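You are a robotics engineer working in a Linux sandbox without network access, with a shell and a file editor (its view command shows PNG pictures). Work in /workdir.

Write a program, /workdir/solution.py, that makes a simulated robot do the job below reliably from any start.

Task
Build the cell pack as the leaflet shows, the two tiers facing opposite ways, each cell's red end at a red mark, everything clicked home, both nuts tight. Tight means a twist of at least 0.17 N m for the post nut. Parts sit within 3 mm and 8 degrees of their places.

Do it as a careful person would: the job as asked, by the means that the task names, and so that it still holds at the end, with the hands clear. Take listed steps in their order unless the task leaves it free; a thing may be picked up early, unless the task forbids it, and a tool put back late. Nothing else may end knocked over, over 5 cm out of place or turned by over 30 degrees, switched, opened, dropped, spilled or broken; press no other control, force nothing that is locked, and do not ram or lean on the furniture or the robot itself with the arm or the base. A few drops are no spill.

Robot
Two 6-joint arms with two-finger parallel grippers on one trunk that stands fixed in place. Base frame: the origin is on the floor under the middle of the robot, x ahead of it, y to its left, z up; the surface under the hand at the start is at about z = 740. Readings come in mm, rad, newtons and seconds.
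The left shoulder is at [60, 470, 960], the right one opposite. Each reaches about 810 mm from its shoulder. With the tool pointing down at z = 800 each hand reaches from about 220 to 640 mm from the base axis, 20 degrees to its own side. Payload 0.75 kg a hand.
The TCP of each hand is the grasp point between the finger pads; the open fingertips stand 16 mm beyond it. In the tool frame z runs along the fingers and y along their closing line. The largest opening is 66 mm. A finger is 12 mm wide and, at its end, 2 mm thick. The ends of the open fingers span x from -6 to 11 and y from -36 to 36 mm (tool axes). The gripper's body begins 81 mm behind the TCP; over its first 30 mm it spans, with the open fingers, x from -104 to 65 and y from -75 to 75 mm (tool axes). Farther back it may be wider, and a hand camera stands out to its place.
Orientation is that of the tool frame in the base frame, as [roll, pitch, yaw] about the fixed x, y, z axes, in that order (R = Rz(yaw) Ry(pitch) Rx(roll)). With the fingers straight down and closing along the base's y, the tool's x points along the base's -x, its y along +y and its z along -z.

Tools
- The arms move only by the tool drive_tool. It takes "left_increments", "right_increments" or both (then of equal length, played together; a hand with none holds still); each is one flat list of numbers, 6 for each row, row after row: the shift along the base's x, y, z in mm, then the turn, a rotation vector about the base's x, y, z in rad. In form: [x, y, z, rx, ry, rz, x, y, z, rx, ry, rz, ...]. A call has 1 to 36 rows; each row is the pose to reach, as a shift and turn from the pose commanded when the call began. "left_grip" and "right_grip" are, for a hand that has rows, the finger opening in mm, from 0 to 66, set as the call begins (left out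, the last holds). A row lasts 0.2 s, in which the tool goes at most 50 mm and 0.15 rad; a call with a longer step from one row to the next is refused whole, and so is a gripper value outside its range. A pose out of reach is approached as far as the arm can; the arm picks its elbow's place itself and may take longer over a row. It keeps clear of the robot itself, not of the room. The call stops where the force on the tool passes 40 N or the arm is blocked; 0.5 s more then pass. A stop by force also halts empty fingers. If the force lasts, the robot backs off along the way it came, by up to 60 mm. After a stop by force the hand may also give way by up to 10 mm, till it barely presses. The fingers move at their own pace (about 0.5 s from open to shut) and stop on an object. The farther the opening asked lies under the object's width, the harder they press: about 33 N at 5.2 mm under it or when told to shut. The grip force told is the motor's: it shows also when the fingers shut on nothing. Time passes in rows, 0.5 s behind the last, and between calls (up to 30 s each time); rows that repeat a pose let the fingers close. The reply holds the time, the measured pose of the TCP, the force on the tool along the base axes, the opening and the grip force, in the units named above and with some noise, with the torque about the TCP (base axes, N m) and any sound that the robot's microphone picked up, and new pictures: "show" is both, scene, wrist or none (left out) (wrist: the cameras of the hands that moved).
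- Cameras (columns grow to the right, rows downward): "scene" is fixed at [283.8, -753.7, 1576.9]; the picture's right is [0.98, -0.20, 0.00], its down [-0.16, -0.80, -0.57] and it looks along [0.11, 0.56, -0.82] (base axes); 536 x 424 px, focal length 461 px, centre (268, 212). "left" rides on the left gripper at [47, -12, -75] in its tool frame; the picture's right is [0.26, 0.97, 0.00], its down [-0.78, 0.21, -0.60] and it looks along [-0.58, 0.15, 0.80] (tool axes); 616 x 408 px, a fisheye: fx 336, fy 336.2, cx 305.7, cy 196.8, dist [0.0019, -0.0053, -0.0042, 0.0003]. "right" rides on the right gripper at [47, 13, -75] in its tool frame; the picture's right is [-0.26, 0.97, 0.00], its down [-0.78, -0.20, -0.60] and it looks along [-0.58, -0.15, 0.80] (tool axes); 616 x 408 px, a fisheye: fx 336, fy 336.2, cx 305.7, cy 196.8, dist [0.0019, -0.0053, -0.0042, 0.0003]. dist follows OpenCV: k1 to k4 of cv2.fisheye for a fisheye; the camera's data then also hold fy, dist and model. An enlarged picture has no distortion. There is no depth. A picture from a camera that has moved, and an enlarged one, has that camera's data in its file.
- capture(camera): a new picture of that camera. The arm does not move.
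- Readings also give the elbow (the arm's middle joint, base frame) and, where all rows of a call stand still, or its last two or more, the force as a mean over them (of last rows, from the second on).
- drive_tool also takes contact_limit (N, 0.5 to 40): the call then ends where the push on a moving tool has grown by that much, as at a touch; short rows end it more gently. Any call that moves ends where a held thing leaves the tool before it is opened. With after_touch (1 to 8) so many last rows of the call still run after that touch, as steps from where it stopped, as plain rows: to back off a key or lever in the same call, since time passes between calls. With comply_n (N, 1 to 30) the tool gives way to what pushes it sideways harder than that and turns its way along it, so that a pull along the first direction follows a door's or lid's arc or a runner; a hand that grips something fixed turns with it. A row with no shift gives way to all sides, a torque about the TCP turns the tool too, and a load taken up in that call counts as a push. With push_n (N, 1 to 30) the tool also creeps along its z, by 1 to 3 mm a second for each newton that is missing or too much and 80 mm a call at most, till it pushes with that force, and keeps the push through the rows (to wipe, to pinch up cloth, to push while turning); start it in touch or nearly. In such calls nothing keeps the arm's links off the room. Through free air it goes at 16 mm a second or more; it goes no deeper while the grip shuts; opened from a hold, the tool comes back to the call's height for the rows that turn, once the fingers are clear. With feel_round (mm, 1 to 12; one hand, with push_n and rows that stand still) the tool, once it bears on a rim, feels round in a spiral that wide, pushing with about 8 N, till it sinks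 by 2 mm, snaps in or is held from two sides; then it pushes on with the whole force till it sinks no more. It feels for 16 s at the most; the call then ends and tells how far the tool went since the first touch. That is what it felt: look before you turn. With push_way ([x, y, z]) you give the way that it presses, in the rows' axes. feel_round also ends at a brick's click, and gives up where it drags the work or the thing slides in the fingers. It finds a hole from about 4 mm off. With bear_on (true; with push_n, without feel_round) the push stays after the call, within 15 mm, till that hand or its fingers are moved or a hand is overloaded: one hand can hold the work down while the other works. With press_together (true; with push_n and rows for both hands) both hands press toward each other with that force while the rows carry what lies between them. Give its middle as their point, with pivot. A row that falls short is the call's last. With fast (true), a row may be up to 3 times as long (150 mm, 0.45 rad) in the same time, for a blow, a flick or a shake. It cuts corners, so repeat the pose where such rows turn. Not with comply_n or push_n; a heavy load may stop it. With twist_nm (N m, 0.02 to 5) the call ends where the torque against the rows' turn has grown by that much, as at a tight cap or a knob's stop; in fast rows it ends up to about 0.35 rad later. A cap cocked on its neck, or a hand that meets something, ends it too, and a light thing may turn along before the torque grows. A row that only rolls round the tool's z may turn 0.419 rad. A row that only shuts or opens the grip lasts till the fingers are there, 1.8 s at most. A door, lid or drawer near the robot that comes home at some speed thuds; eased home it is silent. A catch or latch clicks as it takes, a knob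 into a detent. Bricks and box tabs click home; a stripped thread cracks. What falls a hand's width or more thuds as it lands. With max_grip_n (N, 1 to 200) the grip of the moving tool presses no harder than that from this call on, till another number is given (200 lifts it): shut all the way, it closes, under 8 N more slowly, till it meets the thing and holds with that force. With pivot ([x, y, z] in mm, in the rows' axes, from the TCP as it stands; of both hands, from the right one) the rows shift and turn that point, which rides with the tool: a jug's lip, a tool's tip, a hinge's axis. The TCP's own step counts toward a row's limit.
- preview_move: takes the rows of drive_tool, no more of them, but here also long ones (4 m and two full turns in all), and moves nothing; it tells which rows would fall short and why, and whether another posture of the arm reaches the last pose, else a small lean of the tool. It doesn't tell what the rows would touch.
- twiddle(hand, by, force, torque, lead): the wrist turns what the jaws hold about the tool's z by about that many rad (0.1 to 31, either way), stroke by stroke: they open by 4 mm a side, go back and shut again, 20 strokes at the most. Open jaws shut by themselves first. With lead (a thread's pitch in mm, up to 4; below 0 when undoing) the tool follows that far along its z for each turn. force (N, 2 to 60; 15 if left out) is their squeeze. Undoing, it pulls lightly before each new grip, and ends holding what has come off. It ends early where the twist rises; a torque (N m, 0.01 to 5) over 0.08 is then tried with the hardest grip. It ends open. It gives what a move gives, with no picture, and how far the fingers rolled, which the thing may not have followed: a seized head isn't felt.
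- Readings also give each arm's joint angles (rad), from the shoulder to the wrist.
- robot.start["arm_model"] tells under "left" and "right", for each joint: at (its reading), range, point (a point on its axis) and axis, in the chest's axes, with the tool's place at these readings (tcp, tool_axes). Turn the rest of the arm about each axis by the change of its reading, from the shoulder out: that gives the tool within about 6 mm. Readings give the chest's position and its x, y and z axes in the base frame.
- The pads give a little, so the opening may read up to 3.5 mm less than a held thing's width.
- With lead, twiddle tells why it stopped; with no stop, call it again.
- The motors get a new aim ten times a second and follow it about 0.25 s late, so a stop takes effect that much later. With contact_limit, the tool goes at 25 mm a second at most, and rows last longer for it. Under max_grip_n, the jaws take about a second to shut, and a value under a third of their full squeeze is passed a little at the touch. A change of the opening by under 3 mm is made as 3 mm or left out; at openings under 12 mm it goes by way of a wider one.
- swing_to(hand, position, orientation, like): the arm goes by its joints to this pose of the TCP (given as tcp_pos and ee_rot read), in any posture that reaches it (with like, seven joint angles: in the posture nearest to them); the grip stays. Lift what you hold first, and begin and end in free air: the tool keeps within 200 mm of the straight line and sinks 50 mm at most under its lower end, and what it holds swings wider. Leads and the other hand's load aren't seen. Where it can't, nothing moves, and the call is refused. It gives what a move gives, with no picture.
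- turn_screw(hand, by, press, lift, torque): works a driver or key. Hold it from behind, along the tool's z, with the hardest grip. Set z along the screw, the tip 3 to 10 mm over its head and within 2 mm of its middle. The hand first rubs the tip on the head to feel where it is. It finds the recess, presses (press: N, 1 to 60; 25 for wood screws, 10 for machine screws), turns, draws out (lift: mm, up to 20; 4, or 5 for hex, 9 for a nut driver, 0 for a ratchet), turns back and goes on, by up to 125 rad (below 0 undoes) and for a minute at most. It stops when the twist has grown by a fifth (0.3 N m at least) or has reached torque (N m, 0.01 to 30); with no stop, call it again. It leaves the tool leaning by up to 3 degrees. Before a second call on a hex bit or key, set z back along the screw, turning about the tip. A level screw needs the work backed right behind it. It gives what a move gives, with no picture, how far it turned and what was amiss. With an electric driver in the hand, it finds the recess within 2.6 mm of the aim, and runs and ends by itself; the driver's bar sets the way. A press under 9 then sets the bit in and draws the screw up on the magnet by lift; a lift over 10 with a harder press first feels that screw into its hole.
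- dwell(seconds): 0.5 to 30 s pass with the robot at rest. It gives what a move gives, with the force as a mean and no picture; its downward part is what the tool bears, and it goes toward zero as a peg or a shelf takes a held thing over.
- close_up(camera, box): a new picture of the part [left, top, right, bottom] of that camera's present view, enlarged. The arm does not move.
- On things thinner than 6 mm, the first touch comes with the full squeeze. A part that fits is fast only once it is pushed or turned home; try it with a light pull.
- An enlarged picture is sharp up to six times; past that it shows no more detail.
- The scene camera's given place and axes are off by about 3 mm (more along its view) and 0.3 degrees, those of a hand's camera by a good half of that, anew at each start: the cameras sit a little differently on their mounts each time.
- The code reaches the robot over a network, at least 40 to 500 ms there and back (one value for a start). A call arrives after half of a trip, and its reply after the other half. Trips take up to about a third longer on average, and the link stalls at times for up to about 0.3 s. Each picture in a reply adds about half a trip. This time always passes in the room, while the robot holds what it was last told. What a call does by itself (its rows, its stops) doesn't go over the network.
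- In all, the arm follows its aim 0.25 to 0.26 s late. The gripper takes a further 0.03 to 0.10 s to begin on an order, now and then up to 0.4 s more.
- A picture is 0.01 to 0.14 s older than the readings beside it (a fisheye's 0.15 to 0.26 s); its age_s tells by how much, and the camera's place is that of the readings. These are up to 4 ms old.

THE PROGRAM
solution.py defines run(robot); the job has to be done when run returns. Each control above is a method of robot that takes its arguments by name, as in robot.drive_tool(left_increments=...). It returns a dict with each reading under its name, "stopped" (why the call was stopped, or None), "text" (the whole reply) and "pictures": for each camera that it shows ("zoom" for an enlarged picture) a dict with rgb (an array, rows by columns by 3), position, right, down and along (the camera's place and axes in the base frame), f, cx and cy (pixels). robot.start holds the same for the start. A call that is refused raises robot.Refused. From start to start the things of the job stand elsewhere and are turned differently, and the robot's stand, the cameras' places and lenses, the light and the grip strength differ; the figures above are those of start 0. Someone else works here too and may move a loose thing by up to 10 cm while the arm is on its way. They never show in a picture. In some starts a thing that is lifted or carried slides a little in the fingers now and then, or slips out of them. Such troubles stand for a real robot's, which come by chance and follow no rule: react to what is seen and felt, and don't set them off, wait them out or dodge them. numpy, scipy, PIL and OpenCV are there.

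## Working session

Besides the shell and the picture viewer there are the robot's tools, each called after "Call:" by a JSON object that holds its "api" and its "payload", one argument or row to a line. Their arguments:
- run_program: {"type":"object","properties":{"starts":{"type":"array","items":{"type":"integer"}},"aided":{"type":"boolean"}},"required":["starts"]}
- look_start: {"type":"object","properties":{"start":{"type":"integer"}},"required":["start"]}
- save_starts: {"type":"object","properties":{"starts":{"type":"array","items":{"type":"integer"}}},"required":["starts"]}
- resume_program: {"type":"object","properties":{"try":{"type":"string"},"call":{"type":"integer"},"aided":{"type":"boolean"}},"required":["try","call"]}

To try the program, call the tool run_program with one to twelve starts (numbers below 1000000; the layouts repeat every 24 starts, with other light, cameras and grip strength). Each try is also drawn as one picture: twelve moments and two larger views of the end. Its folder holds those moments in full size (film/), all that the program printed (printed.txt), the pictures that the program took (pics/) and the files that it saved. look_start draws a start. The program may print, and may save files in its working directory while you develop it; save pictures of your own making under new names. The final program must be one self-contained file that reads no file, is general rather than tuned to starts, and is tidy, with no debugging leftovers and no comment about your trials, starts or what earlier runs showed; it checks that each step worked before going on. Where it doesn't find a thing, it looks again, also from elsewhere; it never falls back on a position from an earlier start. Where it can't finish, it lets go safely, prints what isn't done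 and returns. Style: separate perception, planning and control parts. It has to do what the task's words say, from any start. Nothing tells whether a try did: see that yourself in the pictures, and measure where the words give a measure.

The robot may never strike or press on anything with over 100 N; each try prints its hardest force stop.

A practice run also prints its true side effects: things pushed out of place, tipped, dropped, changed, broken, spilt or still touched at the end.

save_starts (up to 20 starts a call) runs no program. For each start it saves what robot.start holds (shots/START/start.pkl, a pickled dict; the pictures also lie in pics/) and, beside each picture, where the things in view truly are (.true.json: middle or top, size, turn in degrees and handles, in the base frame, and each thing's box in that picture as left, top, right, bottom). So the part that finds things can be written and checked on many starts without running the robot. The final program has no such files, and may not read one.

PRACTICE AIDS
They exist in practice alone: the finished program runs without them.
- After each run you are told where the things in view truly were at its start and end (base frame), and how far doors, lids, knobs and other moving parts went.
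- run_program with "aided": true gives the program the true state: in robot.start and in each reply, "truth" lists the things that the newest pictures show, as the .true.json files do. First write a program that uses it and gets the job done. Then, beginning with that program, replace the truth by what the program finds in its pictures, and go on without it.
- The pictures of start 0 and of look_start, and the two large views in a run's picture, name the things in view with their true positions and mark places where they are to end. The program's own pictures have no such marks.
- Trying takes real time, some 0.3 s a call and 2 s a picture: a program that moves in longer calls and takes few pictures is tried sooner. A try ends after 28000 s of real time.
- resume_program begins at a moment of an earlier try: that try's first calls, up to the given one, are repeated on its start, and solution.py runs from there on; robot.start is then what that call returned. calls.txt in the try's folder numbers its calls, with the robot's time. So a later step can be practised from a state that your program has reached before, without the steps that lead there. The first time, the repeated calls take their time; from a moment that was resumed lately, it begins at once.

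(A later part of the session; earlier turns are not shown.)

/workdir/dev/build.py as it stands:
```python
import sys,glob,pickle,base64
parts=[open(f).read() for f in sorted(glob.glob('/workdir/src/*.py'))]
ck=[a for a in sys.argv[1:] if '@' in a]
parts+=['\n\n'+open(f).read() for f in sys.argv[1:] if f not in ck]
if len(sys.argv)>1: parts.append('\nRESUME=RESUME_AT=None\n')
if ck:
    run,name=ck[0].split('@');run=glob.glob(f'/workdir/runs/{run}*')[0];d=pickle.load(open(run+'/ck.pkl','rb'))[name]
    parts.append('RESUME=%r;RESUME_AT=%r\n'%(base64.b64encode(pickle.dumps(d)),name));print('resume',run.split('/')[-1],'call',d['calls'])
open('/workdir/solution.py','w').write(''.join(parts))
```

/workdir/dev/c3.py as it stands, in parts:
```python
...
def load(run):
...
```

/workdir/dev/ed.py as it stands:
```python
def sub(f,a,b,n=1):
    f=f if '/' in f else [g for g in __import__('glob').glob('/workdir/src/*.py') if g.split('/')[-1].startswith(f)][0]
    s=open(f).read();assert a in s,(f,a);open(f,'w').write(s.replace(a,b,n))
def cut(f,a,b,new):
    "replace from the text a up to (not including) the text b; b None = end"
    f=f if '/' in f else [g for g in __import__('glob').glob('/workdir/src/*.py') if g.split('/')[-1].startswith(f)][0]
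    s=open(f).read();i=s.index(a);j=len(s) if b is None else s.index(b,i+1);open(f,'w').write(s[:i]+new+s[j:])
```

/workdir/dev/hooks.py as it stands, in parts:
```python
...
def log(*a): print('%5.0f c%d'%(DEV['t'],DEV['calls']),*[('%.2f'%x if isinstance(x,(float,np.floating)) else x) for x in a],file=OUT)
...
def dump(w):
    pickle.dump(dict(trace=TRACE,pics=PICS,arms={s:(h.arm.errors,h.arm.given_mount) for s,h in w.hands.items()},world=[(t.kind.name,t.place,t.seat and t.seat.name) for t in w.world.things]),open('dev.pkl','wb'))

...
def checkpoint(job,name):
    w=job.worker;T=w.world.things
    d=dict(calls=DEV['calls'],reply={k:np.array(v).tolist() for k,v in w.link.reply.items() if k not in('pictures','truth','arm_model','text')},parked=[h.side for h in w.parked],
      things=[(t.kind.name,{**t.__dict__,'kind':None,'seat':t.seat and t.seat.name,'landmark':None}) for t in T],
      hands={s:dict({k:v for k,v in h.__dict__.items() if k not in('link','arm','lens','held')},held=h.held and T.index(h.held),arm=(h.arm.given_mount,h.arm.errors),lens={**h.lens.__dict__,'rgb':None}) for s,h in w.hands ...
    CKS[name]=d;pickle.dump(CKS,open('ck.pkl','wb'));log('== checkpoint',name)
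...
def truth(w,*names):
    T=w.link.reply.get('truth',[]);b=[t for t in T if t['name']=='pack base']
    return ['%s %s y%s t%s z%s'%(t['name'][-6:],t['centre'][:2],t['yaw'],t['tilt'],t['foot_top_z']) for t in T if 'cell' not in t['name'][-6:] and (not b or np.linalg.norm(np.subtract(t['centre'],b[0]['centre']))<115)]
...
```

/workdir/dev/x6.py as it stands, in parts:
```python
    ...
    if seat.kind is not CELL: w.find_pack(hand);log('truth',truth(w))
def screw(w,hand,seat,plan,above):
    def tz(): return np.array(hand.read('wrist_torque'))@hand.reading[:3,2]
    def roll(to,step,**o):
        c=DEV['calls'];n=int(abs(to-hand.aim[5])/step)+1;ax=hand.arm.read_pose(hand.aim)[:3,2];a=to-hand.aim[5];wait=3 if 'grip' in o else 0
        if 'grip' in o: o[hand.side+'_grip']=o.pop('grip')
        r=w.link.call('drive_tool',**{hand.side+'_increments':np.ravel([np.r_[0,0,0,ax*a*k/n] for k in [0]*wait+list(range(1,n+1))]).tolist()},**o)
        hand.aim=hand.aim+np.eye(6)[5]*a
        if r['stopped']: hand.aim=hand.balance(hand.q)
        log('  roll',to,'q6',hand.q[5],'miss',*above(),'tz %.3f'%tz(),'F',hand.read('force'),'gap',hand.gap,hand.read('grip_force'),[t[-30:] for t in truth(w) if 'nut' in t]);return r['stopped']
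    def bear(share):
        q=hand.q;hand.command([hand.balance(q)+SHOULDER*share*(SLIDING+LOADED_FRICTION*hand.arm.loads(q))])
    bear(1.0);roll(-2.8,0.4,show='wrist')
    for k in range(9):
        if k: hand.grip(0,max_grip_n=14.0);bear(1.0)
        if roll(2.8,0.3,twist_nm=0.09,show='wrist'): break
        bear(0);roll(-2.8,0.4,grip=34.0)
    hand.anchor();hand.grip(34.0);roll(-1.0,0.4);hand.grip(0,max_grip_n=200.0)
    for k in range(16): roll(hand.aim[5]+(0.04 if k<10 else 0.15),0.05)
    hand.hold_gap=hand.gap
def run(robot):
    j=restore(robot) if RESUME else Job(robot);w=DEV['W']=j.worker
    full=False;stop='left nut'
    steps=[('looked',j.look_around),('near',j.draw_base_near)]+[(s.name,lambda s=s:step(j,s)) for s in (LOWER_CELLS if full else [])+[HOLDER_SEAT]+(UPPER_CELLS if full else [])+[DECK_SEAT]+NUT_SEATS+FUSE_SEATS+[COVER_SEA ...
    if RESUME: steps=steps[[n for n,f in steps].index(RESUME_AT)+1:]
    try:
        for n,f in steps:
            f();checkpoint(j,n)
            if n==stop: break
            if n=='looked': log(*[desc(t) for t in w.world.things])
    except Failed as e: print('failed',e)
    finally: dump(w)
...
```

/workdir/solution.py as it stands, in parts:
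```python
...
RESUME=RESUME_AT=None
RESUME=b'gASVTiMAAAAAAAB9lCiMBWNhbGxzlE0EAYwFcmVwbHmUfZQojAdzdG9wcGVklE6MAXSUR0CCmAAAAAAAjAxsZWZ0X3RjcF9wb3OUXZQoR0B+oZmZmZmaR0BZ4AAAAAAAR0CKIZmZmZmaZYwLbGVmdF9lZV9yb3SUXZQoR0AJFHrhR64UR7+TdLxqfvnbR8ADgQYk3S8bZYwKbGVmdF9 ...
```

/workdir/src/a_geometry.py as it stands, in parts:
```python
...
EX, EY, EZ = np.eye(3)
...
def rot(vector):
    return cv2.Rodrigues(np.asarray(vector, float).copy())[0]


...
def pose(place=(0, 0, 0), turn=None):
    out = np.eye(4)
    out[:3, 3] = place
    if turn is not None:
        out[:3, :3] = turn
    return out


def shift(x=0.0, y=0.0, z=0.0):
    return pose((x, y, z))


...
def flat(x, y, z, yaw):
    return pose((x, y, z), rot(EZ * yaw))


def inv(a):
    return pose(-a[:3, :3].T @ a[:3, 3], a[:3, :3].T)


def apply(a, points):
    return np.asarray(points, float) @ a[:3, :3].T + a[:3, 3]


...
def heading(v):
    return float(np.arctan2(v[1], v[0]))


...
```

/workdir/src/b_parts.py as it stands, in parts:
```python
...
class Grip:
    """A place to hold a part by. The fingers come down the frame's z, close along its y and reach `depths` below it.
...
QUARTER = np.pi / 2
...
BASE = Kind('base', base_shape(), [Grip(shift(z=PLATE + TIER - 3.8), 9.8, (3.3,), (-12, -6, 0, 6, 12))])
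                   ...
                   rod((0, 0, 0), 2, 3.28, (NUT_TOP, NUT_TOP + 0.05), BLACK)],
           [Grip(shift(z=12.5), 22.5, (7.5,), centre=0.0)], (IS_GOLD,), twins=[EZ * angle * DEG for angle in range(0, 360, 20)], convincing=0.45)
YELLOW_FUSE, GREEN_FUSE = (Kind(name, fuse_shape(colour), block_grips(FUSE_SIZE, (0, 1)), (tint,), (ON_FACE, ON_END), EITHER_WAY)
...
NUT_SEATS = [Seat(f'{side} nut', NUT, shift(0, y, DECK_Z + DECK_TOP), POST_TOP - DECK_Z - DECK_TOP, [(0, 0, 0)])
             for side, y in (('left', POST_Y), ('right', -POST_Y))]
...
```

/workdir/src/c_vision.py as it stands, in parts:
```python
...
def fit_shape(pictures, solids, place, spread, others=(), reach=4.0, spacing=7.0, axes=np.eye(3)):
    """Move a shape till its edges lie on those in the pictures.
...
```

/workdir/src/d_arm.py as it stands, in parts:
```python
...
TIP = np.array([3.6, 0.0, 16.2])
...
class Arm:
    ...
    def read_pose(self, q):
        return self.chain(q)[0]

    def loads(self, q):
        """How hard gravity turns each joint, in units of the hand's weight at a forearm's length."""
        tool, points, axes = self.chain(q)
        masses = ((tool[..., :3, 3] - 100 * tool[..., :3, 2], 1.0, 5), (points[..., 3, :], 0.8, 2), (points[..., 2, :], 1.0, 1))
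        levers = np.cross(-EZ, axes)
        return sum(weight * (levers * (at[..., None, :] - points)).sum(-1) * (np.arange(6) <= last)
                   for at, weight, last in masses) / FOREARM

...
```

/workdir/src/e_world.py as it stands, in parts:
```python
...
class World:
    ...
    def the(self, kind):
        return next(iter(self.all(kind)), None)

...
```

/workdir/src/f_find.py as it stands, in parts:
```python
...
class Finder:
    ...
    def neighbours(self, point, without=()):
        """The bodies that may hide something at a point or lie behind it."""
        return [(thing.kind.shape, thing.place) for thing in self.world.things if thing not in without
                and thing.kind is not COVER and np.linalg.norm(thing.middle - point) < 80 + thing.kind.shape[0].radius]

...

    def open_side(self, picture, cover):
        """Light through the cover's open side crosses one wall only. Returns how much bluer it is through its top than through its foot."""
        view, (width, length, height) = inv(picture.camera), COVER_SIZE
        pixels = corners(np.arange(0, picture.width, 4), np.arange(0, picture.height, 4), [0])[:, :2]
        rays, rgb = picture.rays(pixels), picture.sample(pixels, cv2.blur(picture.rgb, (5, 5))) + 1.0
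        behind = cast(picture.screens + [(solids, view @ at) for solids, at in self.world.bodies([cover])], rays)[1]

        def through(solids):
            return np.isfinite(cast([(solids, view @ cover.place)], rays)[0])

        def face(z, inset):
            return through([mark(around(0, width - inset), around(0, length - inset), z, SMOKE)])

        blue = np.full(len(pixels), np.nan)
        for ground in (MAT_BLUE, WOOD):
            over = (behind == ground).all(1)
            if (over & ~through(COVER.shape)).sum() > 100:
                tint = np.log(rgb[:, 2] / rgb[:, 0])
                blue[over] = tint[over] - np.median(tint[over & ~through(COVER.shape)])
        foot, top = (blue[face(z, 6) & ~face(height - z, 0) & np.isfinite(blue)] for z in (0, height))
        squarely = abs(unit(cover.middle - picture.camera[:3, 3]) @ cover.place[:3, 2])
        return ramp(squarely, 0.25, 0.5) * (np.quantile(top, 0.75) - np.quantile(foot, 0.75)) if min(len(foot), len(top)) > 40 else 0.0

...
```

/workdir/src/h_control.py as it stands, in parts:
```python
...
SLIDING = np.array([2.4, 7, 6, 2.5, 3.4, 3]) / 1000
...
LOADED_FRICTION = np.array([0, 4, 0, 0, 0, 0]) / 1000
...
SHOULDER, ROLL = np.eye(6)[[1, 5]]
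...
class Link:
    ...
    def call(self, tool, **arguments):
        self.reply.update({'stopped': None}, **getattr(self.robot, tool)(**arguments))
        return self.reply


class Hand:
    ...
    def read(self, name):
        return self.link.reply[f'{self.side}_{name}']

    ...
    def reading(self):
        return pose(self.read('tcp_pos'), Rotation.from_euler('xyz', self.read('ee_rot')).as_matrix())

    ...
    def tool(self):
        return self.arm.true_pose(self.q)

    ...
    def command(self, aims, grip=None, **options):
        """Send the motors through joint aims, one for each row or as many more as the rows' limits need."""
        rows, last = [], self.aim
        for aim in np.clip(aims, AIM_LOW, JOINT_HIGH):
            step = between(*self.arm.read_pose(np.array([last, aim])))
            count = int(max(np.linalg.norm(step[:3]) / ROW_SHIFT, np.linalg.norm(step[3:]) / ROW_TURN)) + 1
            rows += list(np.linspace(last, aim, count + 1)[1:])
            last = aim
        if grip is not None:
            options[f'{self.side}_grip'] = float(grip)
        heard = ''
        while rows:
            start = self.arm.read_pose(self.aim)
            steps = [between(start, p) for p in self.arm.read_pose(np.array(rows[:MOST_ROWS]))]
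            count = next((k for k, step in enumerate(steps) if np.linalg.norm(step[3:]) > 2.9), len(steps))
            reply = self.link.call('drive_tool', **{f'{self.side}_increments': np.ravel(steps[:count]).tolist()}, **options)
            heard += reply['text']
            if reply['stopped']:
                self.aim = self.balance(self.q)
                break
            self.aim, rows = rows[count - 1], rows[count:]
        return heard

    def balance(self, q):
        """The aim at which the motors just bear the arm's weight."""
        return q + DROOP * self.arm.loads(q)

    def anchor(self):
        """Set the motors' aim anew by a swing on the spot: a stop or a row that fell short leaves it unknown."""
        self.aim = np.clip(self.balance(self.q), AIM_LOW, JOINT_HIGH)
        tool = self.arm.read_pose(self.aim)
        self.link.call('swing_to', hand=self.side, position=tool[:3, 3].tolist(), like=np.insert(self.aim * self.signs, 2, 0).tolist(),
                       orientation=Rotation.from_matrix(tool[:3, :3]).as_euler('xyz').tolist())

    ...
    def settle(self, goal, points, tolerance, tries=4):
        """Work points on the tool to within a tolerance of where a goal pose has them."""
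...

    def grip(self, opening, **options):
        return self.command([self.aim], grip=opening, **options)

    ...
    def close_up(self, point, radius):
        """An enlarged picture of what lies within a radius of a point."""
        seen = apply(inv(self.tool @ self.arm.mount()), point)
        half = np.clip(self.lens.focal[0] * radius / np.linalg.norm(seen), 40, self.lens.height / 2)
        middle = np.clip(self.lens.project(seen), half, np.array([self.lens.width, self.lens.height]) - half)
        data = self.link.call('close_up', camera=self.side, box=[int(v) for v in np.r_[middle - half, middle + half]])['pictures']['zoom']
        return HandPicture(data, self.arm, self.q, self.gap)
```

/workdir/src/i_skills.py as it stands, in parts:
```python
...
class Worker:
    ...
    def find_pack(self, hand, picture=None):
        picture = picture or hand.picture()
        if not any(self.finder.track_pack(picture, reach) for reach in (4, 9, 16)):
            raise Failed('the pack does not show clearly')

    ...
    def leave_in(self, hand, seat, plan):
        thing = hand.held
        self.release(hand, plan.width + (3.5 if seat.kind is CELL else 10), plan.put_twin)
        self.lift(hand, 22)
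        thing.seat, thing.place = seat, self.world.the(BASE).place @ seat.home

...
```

View /workdir/v/a.png

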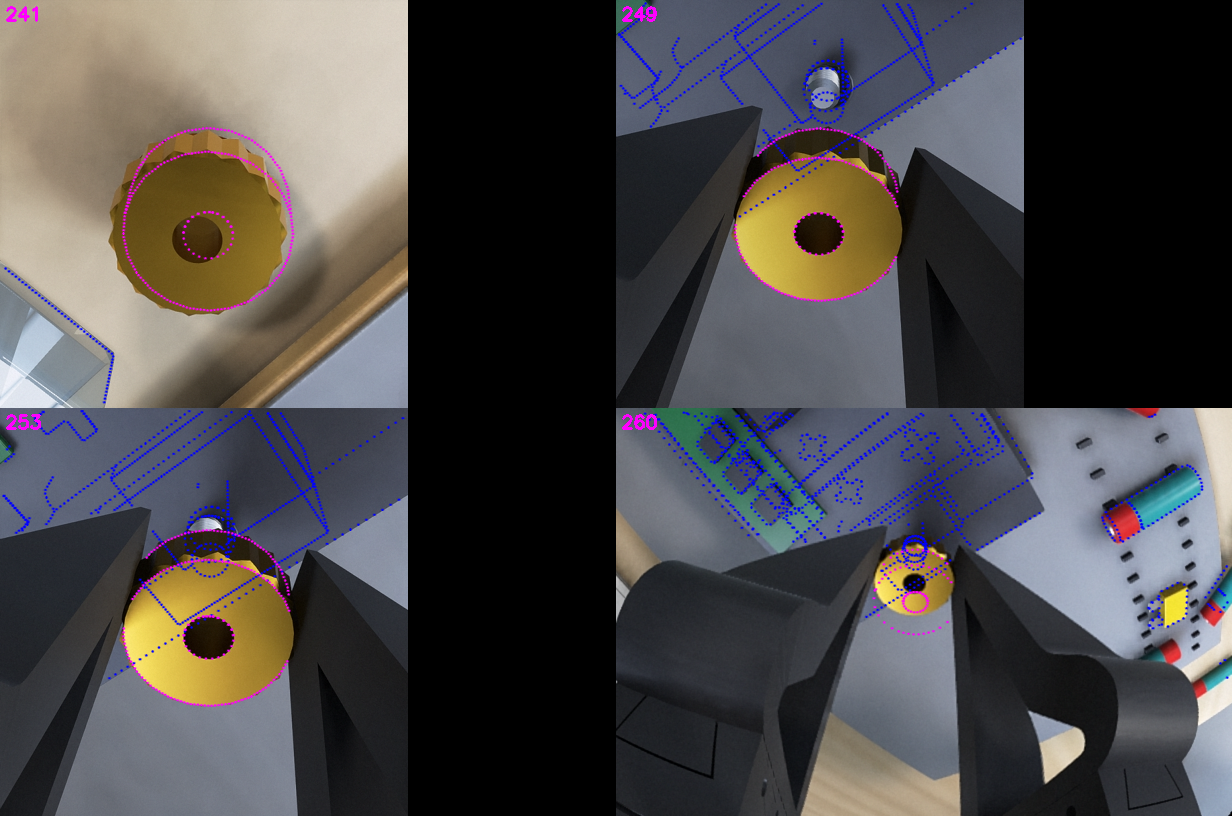

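```bash
cd /workdir; cat > /tmp/a.py <<'EOF'
import glob,json,collections
C=collections.Counter()
for f in sorted(glob.glob('shots/*/pics/*scene*.true.json')+glob.glob('shots/*/*scene*.true.json')):
    d=json.load(open(f));d=d['things'] if isinstance(d,dict) and 'things' in d else d
    for t in d:
        if 'nut' in t['name']: C[('nut',t.get('tilt'),tuple(t['foot_top_z']))]+=1
        if 'lithium' in t['name']: C[('cell',t.get('tilt'),tuple(t['foot_top_z']))]+=1
print(sorted(C.items()))
EOF
python3 /tmp/a.py
cat > /tmp/e.py <<'EOF'
import sys;sys.path.insert(0,'dev')
from ed import *
sub('b',"[Grip(shift(z=12.5), 22.5, (7.5,), centre=0.0)]","[Grip(shift(z=12.5), 22.5, (9.0,), centre=2.0)]")
sub('h',"""            if reply['stopped']:
                self.aim = self.balance(self.q)""","""            if reply['stopped']:
                self.aim = self.q""")
sub('h',"    def grip(self, opening","""    def roll(self, angle, step, grip=None, **options):
        \"\"\"Turn the last joint alone to an angle, by `step` in a row, after the fingers have gone to `grip`. Returns why it stopped.\"\"\"
        turn, rows = angle - self.aim[5], []
        if grip is not None:
            options[f'{self.side}_grip'], rows = float(grip), [0, 0, 0]
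        rows += list(np.linspace(0, turn, int(abs(turn) / step) + 2)[1:])
        steps = np.outer(rows, np.r_[0, 0, 0, self.arm.read_pose(self.aim)[:3, 2]])
        stopped = self.link.call('drive_tool', **{f'{self.side}_increments': steps.ravel().tolist()}, **options)['stopped']
        self.aim = self.q if stopped else self.aim + ROLL * turn
        return stopped

    def bear_down(self, share):
        \"\"\"Take a share of the shoulder's friction off the way down.\"\"\"
        q = self.q
        self.command([self.balance(q) + SHOULDER * share * (SLIDING + LOADED_FRICTION * self.arm.loads(q))])

    def grip(self, opening""")
cut('dev/x6.py',"def screw","def run(robot)","""def screw(w,hand,seat,plan,above):
    def tz(): return np.array(hand.read('wrist_torque'))@hand.reading[:3,2]
    axis=w.world.the(BASE).place@seat.home
    def roll(to,step,**o):
        r=hand.roll(to,step,**o)
        log('  roll %.2f'%to,'q6 %.3f'%hand.q[5],'nut in tool',apply(inv(hand.tool),axis[:3,3]),'tz %.3f'%tz(),'gap',hand.gap,hand.read('grip_force'),[t[7:] for t in truth(w) if 'nut' in t]);return r
    def centre():
        q=hand.q;yaw=heading(hand.tool[:,0]);goal=flat(*axis[:3,3],yaw)@pose((-1.2,0,4.0+TIP[2]),rot(EX*np.pi));c=DEV['calls']
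        hand.settle(goal,[TIP],1.0);log('  centred',apply(inv(hand.tool),axis[:3,3]),DEV['calls']-c)
    hand.bear_down(1.0);roll(hand.aim[5]+0.8,0.2);hand.held,thing=None,hand.held
    for k in range(9):
        hand.bear_down(0);roll(-2.8,0.4,grip=34.0);centre();hand.grip(0,max_grip_n=14.0);hand.bear_down(0.7)
        if roll(2.8,0.3,twist_nm=0.09,show='wrist'): break
    hand.grip(34.0);hand.anchor();roll(-1.0,0.4);centre();hand.grip(0,max_grip_n=200.0)
    for k in range(12): roll(hand.aim[5]+(0.02 if k<8 else 0.15),0.05,**({'show':'wrist'} if k in(7,11) else {}))
    hand.hold_gap=hand.gap;hand.held=thing
""")
EOF
python3 /tmp/e.py; python3 dev/build.py dev/hooks.py dev/x6.py 024_start9@'fuse deck'
```

```text
[(('cell', 0, (740.0, 758.0)), 14), (('cell', 0, (750.0, 768.0)), 2), (('cell', 1, (750.0, 769.0)), 33), (('cell', 2, (750.0, 769.0)), 86), (('cell', 3, (749.0, 769.0)), 1), (('cell', 3, (750.0, 769.0)), 1), (('cell', 3, (750.0, 772.0)), 1), (('cell', 4, (749.0, 771.0)), 1), (('cell', 5, (749.0, 770.0)), 1), (('cell', 5, (749.0, 771.0)), 1), (('cell', 5, (749.0, 772.0)), 1), (('cell', 7, (739.0, 760.0)), 1), (('cell', 7, (749.0, 769.0)), 1), (('cell', 8, (739.0, 760.0)), 1), (('cell', 9, (749.0, 770.0)), 2), (('cell', 10, (748.0, 770.0)), 1), (('cell', 10, (748.0, 771.0)), 1), (('cell', 11, (738.0, 760.0)), 4), (('cell', 11, (748.0, 770.0)), 64), (('cell', 11, (748.0, 771.0)), 2), (('cell', 12, (738.0, 760.0)), 1), (('cell', 12, (747.0, 771.0)), 1), (('cell', 12, (748.0, 770.0)), 1), (('cell', 12, (748.0, 771.0)), 1), (('cell', 13, (748.0, 770.0)), 1), (('cell', 16, (738.0, 772.0)), 1), (('cell', 17, (738.0, 772.0)), 1), (('cell', 17, (738.0, 773.0)), 2), (('cell', 17, (740.0, 776.0)), 2), (('cell', 18, (738.0, 772.0)), 2), (('cell', 18, (738.0, 773.0)), 1),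 (('cell', 20, (737.0, 761.0)), 1), (('cell', 20, (738.0, 775.0)), 1), (('cell', 21, (738.0, 777.0)), 1), (('cell', 21, (738.0, 779.0)), 1), (('cell', 22, (738.0, 778.0)), 1), (('cell', 26, (737.0, 774.0)), 1), (('cell', 30, (737.0, 762.0)), 1), (('cell', 33, (736.0, 762.0)), 2), (('cell', 33, (737.0, 762.0)), 1), (('cell', 34, (736.0, 762.0)), 6), (('cell', 34, (746.0, 772.0)), 1), (('cell', 36, (736.0, 762.0)), 1), (('cell', 37, (736.0, 774.0)), 1), (('cell', 38, (746.0, 772.0)), 1), (('cell', 44, (736.0, 762.0)), 1), (('cell', 56, (736.0, 762.0)), 3), (('cell', 57, (736.0, 762.0)), 2), (('cell', 78, (738.0, 760.0)), 2), (('cell', 79, (738.0, 760.0)), 5), (('cell', 92, (750.0, 769.0)), 1), (('cell', 101, (738.0, 760.0)), 1), (('cell', 102, (738.0, 760.0)), 1), (('cell', 108, (738.0, 761.0)), 1), (('cell', 116, (737.0, 762.0)), 1), (('cell', 124, (736.0, 762.0)), 1), (('cell', 126, (736.0, 762.0)), 1), (('cell', 129, (736.0, 762.0)), 1), (('cell', 134, (736.0, 762.0)), 2), (('cell', 139, (736.0, 762.0)), 1), (('cell', 139, (746.0, 772.0)), 1), (('cell', 141, (736.0, 762.0)), 1), (('cell', 143, (736.0, 762.0)), 1), (('cell', 146, (736.0, 762.0)), 1), (('cell', 152, (747.0, 772.0)), 1), (('cell', 155, (737.0, 771.0)), 1), (('cell', 157, (737.0, 761.0)), 1), (('cell', 161, (738.0, 761.0)), 1), (('cell', 169, (738.0, 760.0)), 1), (('cell', 177, (740.0, 759.0)), 1), (('cell', 179, (740.0, 759.0)), 1), (('nut', 0, (740.0, 757.0)), 5), (('nut', 0, (750.0, 767.0)), 16), (('nut', 9, (749.0, 770.0)), 1), (('nut', 69, (733.0, 769.0)), 1), (('nut', 90, (736.0, 766.0)), 1)]
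resume 024_start9 call 215
```

Call:
{"api": "resume_program", "payload": {
  "try": "024_start9",
  "call": 215,
  "aided": true
}}

```text
start 9: the program ran to its end; ended at 675 s after 87 calls; force stops 0; side effects: none; picture: runs/033_start9/film.png
truly, at the start (base frame, mm): pack base middle [528.0, -42.0, 782.0], turned -89.0 degrees; upper cell holder middle [526.0, 228.0, 761.0], turned 91.0 degrees; fuse deck middle [535.0, -312.0, 767.0], turned -89.0 degrees; lithium cell middle [381.0, 95.0, 759.0], turned -132.0 degrees; lithium cell middle [377.0, 169.0, 759.0], turned -89.0 degrees; lithium cell middle [262.0, 222.0, 749.0], turned 132.0 degrees; lithium cell middle [316.0, 274.0, 759.0], turned -57.0 degrees; lithium cell middle [319.0, 414.0, 749.0], turned -89.0 degrees; lithium cell middle [408.0, 303.0, 759.0], turned 91.0 degrees; lithium cell middle [384.0, -219.0, 759.0], turned 91.0 degrees; lithium cell middle [384.0, -257.0, 759.0], turned -89.0 degrees; lithium cell middle [385.0, -295.0, 759.0], turned -89.0 degrees; lithium cell middle [386.0, -333.0, 759.0], turned -89.0 degrees; lithium cell middle [386.0, -371.0, 759.0], turned 91.0 degrees; lithium cell middle [449.0, -440.0, 759.0], turned 162.0 degrees; post nut middle [409.0, -63.0, 758.0], turned -30.0 degrees
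truly, at the end (base frame, mm): pack base middle [489.0, 6.0, 782.0], turned -88.0 degrees; upper cell holder middle [491.0, 7.0, 791.0], turned 92.0 degrees; fuse deck middle [492.0, 7.0, 812.0], turned -88.0 degrees; lithium cell middle [381.0, 95.0, 759.0], turned -132.0 degrees; lithium cell middle [377.0, 169.0, 759.0], turned -89.0 degrees; lithium cell middle [262.0, 222.0, 749.0], turned 132.0 degrees; lithium cell middle [316.0, 274.0, 759.0], turned -57.0 degrees; lithium cell middle [319.0, 414.0, 749.0], turned -89.0 degrees; lithium cell middle [408.0, 303.0, 759.0], turned 91.0 degrees; lithium cell middle [384.0, -219.0, 759.0], turned 91.0 degrees; lithium cell middle [384.0, -257.0, 759.0], turned -89.0 degrees; lithium cell middle [385.0, -295.0, 759.0], turned -89.0 degrees; lithium cell middle [386.0, -333.0, 759.0], turned -89.0 degrees; lithium cell middle [386.0, -371.0, 759.0], turned 91.0 degrees; lithium cell middle [449.0, -440.0, 759.0], turned 162.0 degrees; post nut middle [488.0, 105.0, 819.0], turned -25.0 degrees
```

```bash
cd /workdir; cut -c7-200 runs/033*/log.txt | grep -v 'text\|checkp\|unstead'
```

```text
c215 approach r nut(413 -62 763 y-0 e30) cost 0.35 tilts 2 0 w 22.50 34.50 to [294. -48. 740.]
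c219   measure nut 0.74 185 [ 0.28  0.15  0.26  0.24 -1.43  4.52]
c219   seen [ 0.28  0.15  0.26  0.24 -1.43  4.52] ok
c223   grasp miss [-0.26  0.91  0.69  0.18 -0.21 -0.05] gap 22.10 32.80
c229   held 0.69 146 [ 0.2   0.21 -1.14 -0.69  0.07 -0.15]
c231   sink 10.68 [-0.85 -1.38 -4.19] F [-4.5, -7.9, 9.2]
c233   released nut(293 -50 753 y0 e30) in pack [-205.14  -51.91   -9.64   -0.62    0.19   -1.39] gap 35.10
c235 approach l nut(293 -50 753 y0 e30) cost 0.34 tilts 1 0 w 22.50 34.50 to left nut
c241   measure nut 0.61 152 [ 0.21 -0.49  0.88 -0.94 -1.26 -2.37]
c241   seen [ 0.57 -2.33  0.9  -0.38 -1.04 -2.37] ok
c243   grasp miss [-0.4   0.29 -0.5  -0.   -0.04 -0.49] gap 22.90 32.50
c249   held 0.79 164 [-0.45  0.    0.26 -1.02 -0.54  0.  ]
c250   pack True [-1.23 -0.03 -0.07  0.02  0.01 -0.35] [496.    7.1 750.3]
c253   held 0.81 176 [-0.01  0.04 -0.03 -0.19 -0.02 -0.09]
c254   pack True [-0.07  0.22 -0.09  0.01 -0.01 -0.15] [495.93   7.32 750.22]
c256   align 1.78 -> 0.33 in 2, above 7.5
c257   sink 12.53 [-1.47  0.52 -9.38] F [-10.2, 7.9, 2.3]
c257   entered 0.95 5.55 entry 7.40
c258 truth ['k base [490.0, 5.0] y-89.0 t0 z[750.0, 814.0]', 'holder [492.0, 6.0] y91.0 t0 z[780.0, 803.0]', 'e deck [493.0, 6.0] y-89.0 t0 z[803.0, 822.0]', 'st nut [491.0, 104.0] y-130.0 t0 z[
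c260   roll -1.66 q6 -1.667 nut in tool [ 0.88  0.57 25.62] tz -0.032 gap 22.90 33.20 ['[491.0, 104.0] y-176.0 t0 z[813.0, 830.0]']
c262   roll -2.80 q6 -2.794 nut in tool [ 0.47  1.26 24.02] tz -0.001 gap 33.80 0.00 ['[491.0, 104.0] y-176.0 t0 z[813.0, 830.0]']
c265   centred [ 0.9  -0.21 21.33] 3
c268   roll 2.80 q6 2.794 nut in tool [ 4.57 -1.41 21.1 ] tz -0.046 gap 22.30 12.80 ['[488.0, 105.0] y-128.0 t0 z[812.0, 829.0]']
c270   roll -2.80 q6 -2.784 nut in tool [ 3.17 -3.96 20.49] tz 0.015 gap 34.20 0.10 ['[489.0, 105.0] y-128.0 t0 z[812.0, 829.0]']
c271   centred [ 0.9  -0.86 20.77] 1
c274   roll 2.80 q6 2.798 nut in tool [ 1.5  -1.17 19.07] tz -0.029 gap 22.30 11.90 ['[489.0, 105.0] y-89.0 t0 z[811.0, 828.0]']
c276   roll -2.80 q6 -2.789 nut in tool [ 1.12 -1.85 18.14] tz 0.039 gap 34.20 0.00 ['[489.0, 105.0] y-89.0 t0 z[811.0, 828.0]']
c278   centred [ 1.7  -0.52 19.08] 2
c281 STOPPED drive_tool stopped in row 16 (left hand): the torque grew by the amount asked; the commanded pose is now the measured one
c281   roll 2.80 q6 1.473 nut in tool [ 2.35  2.45 16.45] tz 0.056 gap 20.80 12.60 ['[488.0, 106.0] y21.0 t0 z[811.0, 828.0]']
c284   roll -1.00 q6 -0.989 nut in tool [-2.47  0.43 19.48] tz 0.014 gap 33.80 0.00 ['[488.0, 106.0] y22.0 t0 z[811.0, 828.0]']
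c285   centred [ 1.68 -0.12 21.2 ] 1
c287   roll -0.96 q6 -0.960 nut in tool [ 2.81 -0.55 20.78] tz -0.008 gap 22.10 33.20 ['[488.0, 105.0] y19.0 t0 z[811.0, 828.0]']
c288   roll -0.94 q6 -0.944 nut in tool [ 2.74 -0.54 20.79] tz -0.023 gap 22.10 32.90 ['[488.0, 105.0] y18.0 t0 z[810.0, 828.0]']
c289   roll -0.92 q6 -0.918 nut in tool [ 2.84 -0.45 20.75] tz -0.002 gap 22.10 33.00 ['[488.0, 105.0] y16.0 t0 z[810.0, 828.0]']
c290   roll -0.90 q6 -0.909 nut in tool [ 2.78 -0.4  20.75] tz -0.037 gap 22.10 33.20 ['[488.0, 105.0] y15.0 t0 z[810.0, 828.0]']
c291   roll -0.88 q6 -0.884 nut in tool [ 2.65 -0.22 20.86] tz 0.007 gap 22.10 33.20 ['[488.0, 105.0] y14.0 t0 z[810.0, 827.0]']
c292   roll -0.86 q6 -0.865 nut in tool [ 2.77 -0.12 20.75] tz -0.083 gap 22.10 32.60 ['[488.0, 105.0] y13.0 t0 z[810.0, 827.0]']
c293   roll -0.84 q6 -0.840 nut in tool [ 2.72 -0.   20.8 ] tz -0.043 gap 22.10 33.00 ['[488.0, 105.0] y11.0 t0 z[810.0, 828.0]']
c294   roll -0.82 q6 -0.828 nut in tool [ 2.64 -0.05 20.85] tz -0.096 gap 22.10 32.60 ['[488.0, 105.0] y11.0 t0 z[810.0, 828.0]']
c295   roll -0.67 q6 -0.675 nut in tool [ 2.65  0.33 20.73] tz -0.076 gap 22.10 33.10 ['[488.0, 105.0] y2.0 t0 z[810.0, 827.0]']
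c296   roll -0.52 q6 -0.524 nut in tool [ 2.68  0.75 20.69] tz -0.056 gap 21.80 33.10 ['[488.0, 105.0] y-7.0 t0 z[810.0, 827.0]']
c297   roll -0.37 q6 -0.379 nut in tool [ 2.72  1.06 20.75] tz -0.096 gap 21.80 33.10 ['[488.0, 105.0] y-16.0 t0 z[810.0, 827.0]']
c298   roll -0.22 q6 -0.225 nut in tool [ 2.99  1.51 20.65] tz -0.051 gap 21.80 32.40 ['[488.0, 105.0] y-24.0 t0 z[810.0, 827.0]']
c299   released nut(495 104 821 y-126 e27) in pack [   0.58   97.04   58.01    1.41   -0.14 -127.39] gap 33.00
c302   pack True [-0.81  0.09 -0.28  0.08  0.21  0.99] [495.12   7.41 749.94]
c302 truth ['k base [489.0, 6.0] y-88.0 t0 z[750.0, 814.0]', 'holder [491.0, 7.0] y92.0 t0 z[780.0, 803.0]', 'e deck [492.0, 7.0] y-88.0 t0 z[803.0, 822.0]', 'st nut [488.0, 105.0] y-25.0 t0 z[8
```

```bash
cd /workdir; cat > /tmp/e.py <<'EOF'
import sys;sys.path.insert(0,'dev')
from ed import *
sub('f',"    def open_side(self","""    def fit_seated(self, picture, thing, above=0.0):
        \"\"\"Fit a part that is in its seat or about a height above it. Returns the fit, and the part's pose in the seat's frame.\"\"\"
        home, others = self.world.the(BASE).place @ thing.seat.home, self.neighbours(thing.middle, [thing])
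        fits = [fit_shape([picture], thing.kind.shape, shift(z=z) @ home, [0.3, 0.3, 4, 0.02, 0.02, 0.01], others, 2.5, 5)
                for z in {0.0, above / 2, above}]
        best = max(fits, key=lambda fit: fit.share)
        return best, inv(home) @ best.place

    def open_side(self""")
cut('dev/x6.py',"def screw","def run(robot)","""def screw(w,hand,seat,plan,above):
    def tz(): return np.array(hand.read('wrist_torque'))@hand.reading[:3,2]
    axis=lambda:w.world.the(BASE).place@seat.home
    def roll(to,step,quiet=False,**o):
        r=hand.roll(to,step,**o)
        if not quiet: log('  roll %.2f'%to,'q6 %.3f'%hand.q[5],'nut in tool',apply(inv(hand.tool),axis()[:3,3]),'tz %.3f'%tz(),'gap',hand.gap,[t[7:] for t in truth(w) if 'nut' in t])
        return r
    def regrip(angle,force):
        hand.bear_down(0);roll(hand.q[0]+hand.arm.sign*QUARTER,0.4,True,grip=36.0);hand.anchor();w.find_pack(hand)
        p=hand.close_up(axis()[:3,3]+12*EZ,25);f,at=w.finder.fit_seated(p,thing,5.0);log('  nut',f.share,f.count,at[:3,3],[t[7:] for t in truth(w) if 'nut' in t])
        roll(angle,0.4,True);goal=flat(*axis()[:3,3],heading(hand.tool[:,0]))@pose((-1.2,0,5.5+TIP[2]),rot(EX*np.pi));c=DEV['calls']
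        hand.settle(goal,[TIP],0.8);log('  centred',apply(inv(hand.tool),axis()[:3,3]),DEV['calls']-c);hand.grip(0,max_grip_n=force);return at[2,3]
    hand.bear_down(1.0);roll(hand.aim[5]+0.8,0.2);hand.held,thing=None,hand.held;thing.seat=seat;thing.held=False
    for k in range(9):
        z=regrip(-2.8,14.0);hand.bear_down(0.3)
        if roll(2.8,0.3,twist_nm=0.09) and z<1.8: break
    regrip(-1.0,200.0)
    for k in range(16): roll(hand.aim[5]+(0.02 if k<12 else 0.15),0.05,**({'show':'wrist'} if k in(0,5,11,15) else {}))
    hand.hold_gap=hand.gap;hand.held=thing
""")
EOF
python3 /tmp/e.py; python3 - <<'EOF'
import re
s=open('/workdir/dev/x6.py').read()
s=s.replace("""    if RESUME: steps=steps""","""    if RESUME_AT=='on post':
        hand=[h for h in w.hands.values() if h.held][0];seat=NUT_SEATS[hand.side=='right'];plan=type('P',(),dict(width=22.5,put_twin=np.eye(4)))
        screw(w,hand,seat,plan,None);w.leave_in(hand,seat,plan);checkpoint(j,seat.name);dump(w);return
    if RESUME: steps=steps""")
open('/workdir/dev/x6.py','w').write(s)
EOF
python3 dev/build.py dev/hooks.py dev/x6.py 033@'on post'
```

```text
resume 033_start9 call 258
```

Call:
{"api": "resume_program", "payload": {
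  "try": "033_start9",
  "call": 258,
  "aided": true
}}

```text
start 9: the program ran to its end; ended at 773 s after 100 calls; force stops 0; side effects: none; picture: runs/034_start9/film.png
truly, at the start (base frame, mm): pack base middle [528.0, -42.0, 782.0], turned -89.0 degrees; upper cell holder middle [526.0, 228.0, 761.0], turned 91.0 degrees; fuse deck middle [535.0, -312.0, 767.0], turned -89.0 degrees; lithium cell middle [381.0, 95.0, 759.0], turned -132.0 degrees; lithium cell middle [377.0, 169.0, 759.0], turned -89.0 degrees; lithium cell middle [262.0, 222.0, 749.0], turned 132.0 degrees; lithium cell middle [316.0, 274.0, 759.0], turned -57.0 degrees; lithium cell middle [319.0, 414.0, 749.0], turned -89.0 degrees; lithium cell middle [408.0, 303.0, 759.0], turned 91.0 degrees; lithium cell middle [384.0, -219.0, 759.0], turned 91.0 degrees; lithium cell middle [384.0, -257.0, 759.0], turned -89.0 degrees; lithium cell middle [385.0, -295.0, 759.0], turned -89.0 degrees; lithium cell middle [386.0, -333.0, 759.0], turned -89.0 degrees; lithium cell middle [386.0, -371.0, 759.0], turned 91.0 degrees; lithium cell middle [449.0, -440.0, 759.0], turned 162.0 degrees; post nut middle [409.0, -63.0, 758.0], turned -30.0 degrees
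truly, at the end (base frame, mm): pack base middle [485.0, 9.0, 782.0], turned -86.0 degrees; upper cell holder middle [488.0, 9.0, 791.0], turned 94.0 degrees; fuse deck middle [488.0, 9.0, 812.0], turned -86.0 degrees; lithium cell middle [381.0, 95.0, 759.0], turned -132.0 degrees; lithium cell middle [377.0, 169.0, 759.0], turned -89.0 degrees; lithium cell middle [262.0, 222.0, 749.0], turned 132.0 degrees; lithium cell middle [316.0, 274.0, 759.0], turned -57.0 degrees; lithium cell middle [319.0, 414.0, 749.0], turned -89.0 degrees; lithium cell middle [408.0, 303.0, 759.0], turned 91.0 degrees; lithium cell middle [384.0, -219.0, 759.0], turned 91.0 degrees; lithium cell middle [384.0, -257.0, 759.0], turned -89.0 degrees; lithium cell middle [385.0, -295.0, 759.0], turned -89.0 degrees; lithium cell middle [386.0, -333.0, 759.0], turned -89.0 degrees; lithium cell middle [386.0, -371.0, 759.0], turned 91.0 degrees; lithium cell middle [449.0, -440.0, 759.0], turned 162.0 degrees; post nut middle [481.0, 107.0, 816.0], turned 140.0 degrees
```

```bash
cd /workdir; cut -c7-200 runs/034*/log.txt | grep -v 'text\|checkp\|unstead'
```

```text
c260   roll -1.66 q6 -1.670 nut in tool [ 0.6   0.67 25.55] tz -0.011 gap 22.90 ['[491.0, 104.0] y-175.0 t0 z[813.0, 830.0]']
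c264   pack True [ 0.07 -0.71  0.17 -0.19 -0.06  0.59] [496.     6.61 750.39]
c265   nut 0.67 200 [ 0.23 -0.24  6.05] ['[491.0, 104.0] y-175.0 t0 z[813.0, 830.0]']
c270   centred [ 0.24 -0.1  23.62] 4
c273   roll 2.80 q6 2.796 nut in tool [ 4.39 -0.83 20.59] tz -0.038 gap 22.50 ['[487.0, 105.0] y-127.0 t0 z[812.0, 829.0]']
c277   pack True [-1.04  1.12  0.35  0.13  0.02  0.99] [494.95   7.73 750.74]
c278   nut 0.77 224 [-0.31 -0.24  3.94] ['[487.0, 105.0] y-127.0 t0 z[812.0, 829.0]']
c283   centred [ 1.76 -0.24 20.5 ] 4
c286   roll 2.80 q6 2.787 nut in tool [ 3.69 -0.68 20.5 ] tz -0.017 gap 22.50 ['[485.0, 106.0] y-91.0 t0 z[811.0, 828.0]']
c290   pack True [-0.91 -0.63 -0.4  -0.26 -0.01  0.48] [494.04   7.09 750.34]
c291   nut 0.72 212 [-0.5   0.12  3.72] ['[485.0, 106.0] y-91.0 t0 z[811.0, 828.0]']
c293   centred [ 1.63 -0.12 22.32] 1
c296   roll 2.80 q6 2.790 nut in tool [ 0.66  0.16 21.02] tz -0.059 gap 22.30 ['[485.0, 106.0] y-53.0 t0 z[810.0, 827.0]']
c300   pack True [-0.19  0.11 -0.45  0.09  0.05  0.13] [493.85   7.21 749.89]
c301   nut 0.73 215 [-0.38  0.28  2.86] ['[485.0, 106.0] y-53.0 t0 z[810.0, 827.0]']
c306   centred [ 2.12 -0.28 23.29] 4
c309   roll 2.80 q6 2.796 nut in tool [ 2.63 -0.04 23.37] tz -0.056 gap 22.30 ['[483.0, 106.0] y-18.0 t0 z[809.0, 826.0]']
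c313   pack True [-1.22  0.59  0.35  0.36  0.03  0.54] [492.63   7.8  750.24]
c314   nut 0.71 206 [-0.15  0.41  0.94] ['[483.0, 106.0] y-19.0 t0 z[809.0, 826.0]']
c315   centred [ 1.44  0.55 21.89] 0
c318   roll 2.80 q6 2.789 nut in tool [ 1.65  0.52 20.98] tz -0.046 gap 22.50 ['[482.0, 107.0] y18.0 t0 z[809.0, 826.0]']
c322   pack True [-0.03  0.26 -0.12 -0.2  -0.12  0.37] [492.6    8.05 750.12]
c323   nut 0.77 207 [-0.07  0.38  0.63] ['[482.0, 107.0] y18.0 t0 z[809.0, 826.0]']
c325   centred [ 1.5  0.1 22.4] 1
c328 STOPPED drive_tool stopped in row 14 (left hand): the torque grew by the amount asked; the commanded pose is now the measured one
c328   roll 2.80 q6 1.094 nut in tool [ 0.24  1.44 22.69] tz 0.069 gap 23.10 ['[481.0, 107.0] y157.0 t0 z[808.0, 825.0]']
c332   pack True [-0.79  0.64  0.18 -0.13 -0.04  0.3 ] [491.81   8.7  750.3 ]
c333   nut 0.75 210 [-0.02  0.17  0.47] ['[481.0, 107.0] y157.0 t0 z[808.0, 825.0]']
c338   centred [ 2.13 -0.25 20.91] 4
c340   roll -0.97 q6 -0.979 nut in tool [ 1.88 -0.31 20.  ] tz -0.170 gap 22.10 ['[481.0, 107.0] y157.0 t0 z[808.0, 825.0]']
c341   roll -0.95 q6 -0.960 nut in tool [ 1.84 -0.37 19.99] tz -0.180 gap 22.10 ['[481.0, 107.0] y157.0 t0 z[808.0, 825.0]']
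c342   roll -0.93 q6 -0.943 nut in tool [ 1.91 -0.32 19.87] tz -0.214 gap 22.10 ['[481.0, 107.0] y157.0 t0 z[808.0, 825.0]']
c343   roll -0.91 q6 -0.925 nut in tool [ 1.8  -0.37 19.86] tz -0.267 gap 22.10 ['[481.0, 107.0] y156.0 t0 z[808.0, 825.0]']
c344   roll -0.89 q6 -0.908 nut in tool [ 1.7  -0.42 19.84] tz -0.277 gap 22.10 ['[481.0, 107.0] y156.0 t0 z[808.0, 825.0]']
c345   roll -0.87 q6 -0.888 nut in tool [ 1.72 -0.44 19.85] tz -0.306 gap 22.10 ['[481.0, 107.0] y155.0 t0 z[808.0, 825.0]']
c346   roll -0.85 q6 -0.871 nut in tool [ 1.68 -0.4  19.85] tz -0.309 gap 22.10 ['[481.0, 107.0] y154.0 t0 z[808.0, 825.0]']
c347   roll -0.83 q6 -0.848 nut in tool [ 1.68 -0.41 19.86] tz -0.309 gap 22.10 ['[481.0, 107.0] y153.0 t0 z[808.0, 825.0]']
c348   roll -0.81 q6 -0.833 nut in tool [ 1.58 -0.39 19.85] tz -0.326 gap 22.10 ['[481.0, 107.0] y152.0 t0 z[808.0, 825.0]']
c349   roll -0.79 q6 -0.811 nut in tool [ 1.52 -0.43 19.85] tz -0.329 gap 22.10 ['[481.0, 107.0] y151.0 t0 z[808.0, 825.0]']
c350   roll -0.77 q6 -0.791 nut in tool [ 1.48 -0.38 19.85] tz -0.347 gap 22.10 ['[481.0, 107.0] y150.0 t0 z[808.0, 825.0]']
c351   roll -0.75 q6 -0.770 nut in tool [ 1.48 -0.4  19.77] tz -0.337 gap 22.10 ['[481.0, 107.0] y149.0 t0 z[808.0, 825.0]']
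c352   roll -0.60 q6 -0.634 nut in tool [ 1.54 -0.5  19.72] tz -0.464 gap 22.10 ['[481.0, 107.0] y144.0 t0 z[808.0, 825.0]']
c353   roll -0.45 q6 -0.476 nut in tool [ 0.72 -0.24 19.58] tz -0.386 gap 22.50 ['[481.0, 107.0] y141.0 t0 z[808.0, 825.0]']
c354   roll -0.30 q6 -0.321 nut in tool [ 0.36 -0.27 19.4 ] tz -0.330 gap 22.90 ['[481.0, 107.0] y140.0 t0 z[808.0, 825.0]']
c355   roll -0.15 q6 -0.164 nut in tool [ 0.23 -0.15 19.31] tz -0.200 gap 22.50 ['[481.0, 107.0] y140.0 t0 z[808.0, 825.0]']
c356   released nut(483 108 819 y-31 e27) in pack [ -1.    99.92  56.66   1.06  -0.6  -34.85] gap 32.50
```

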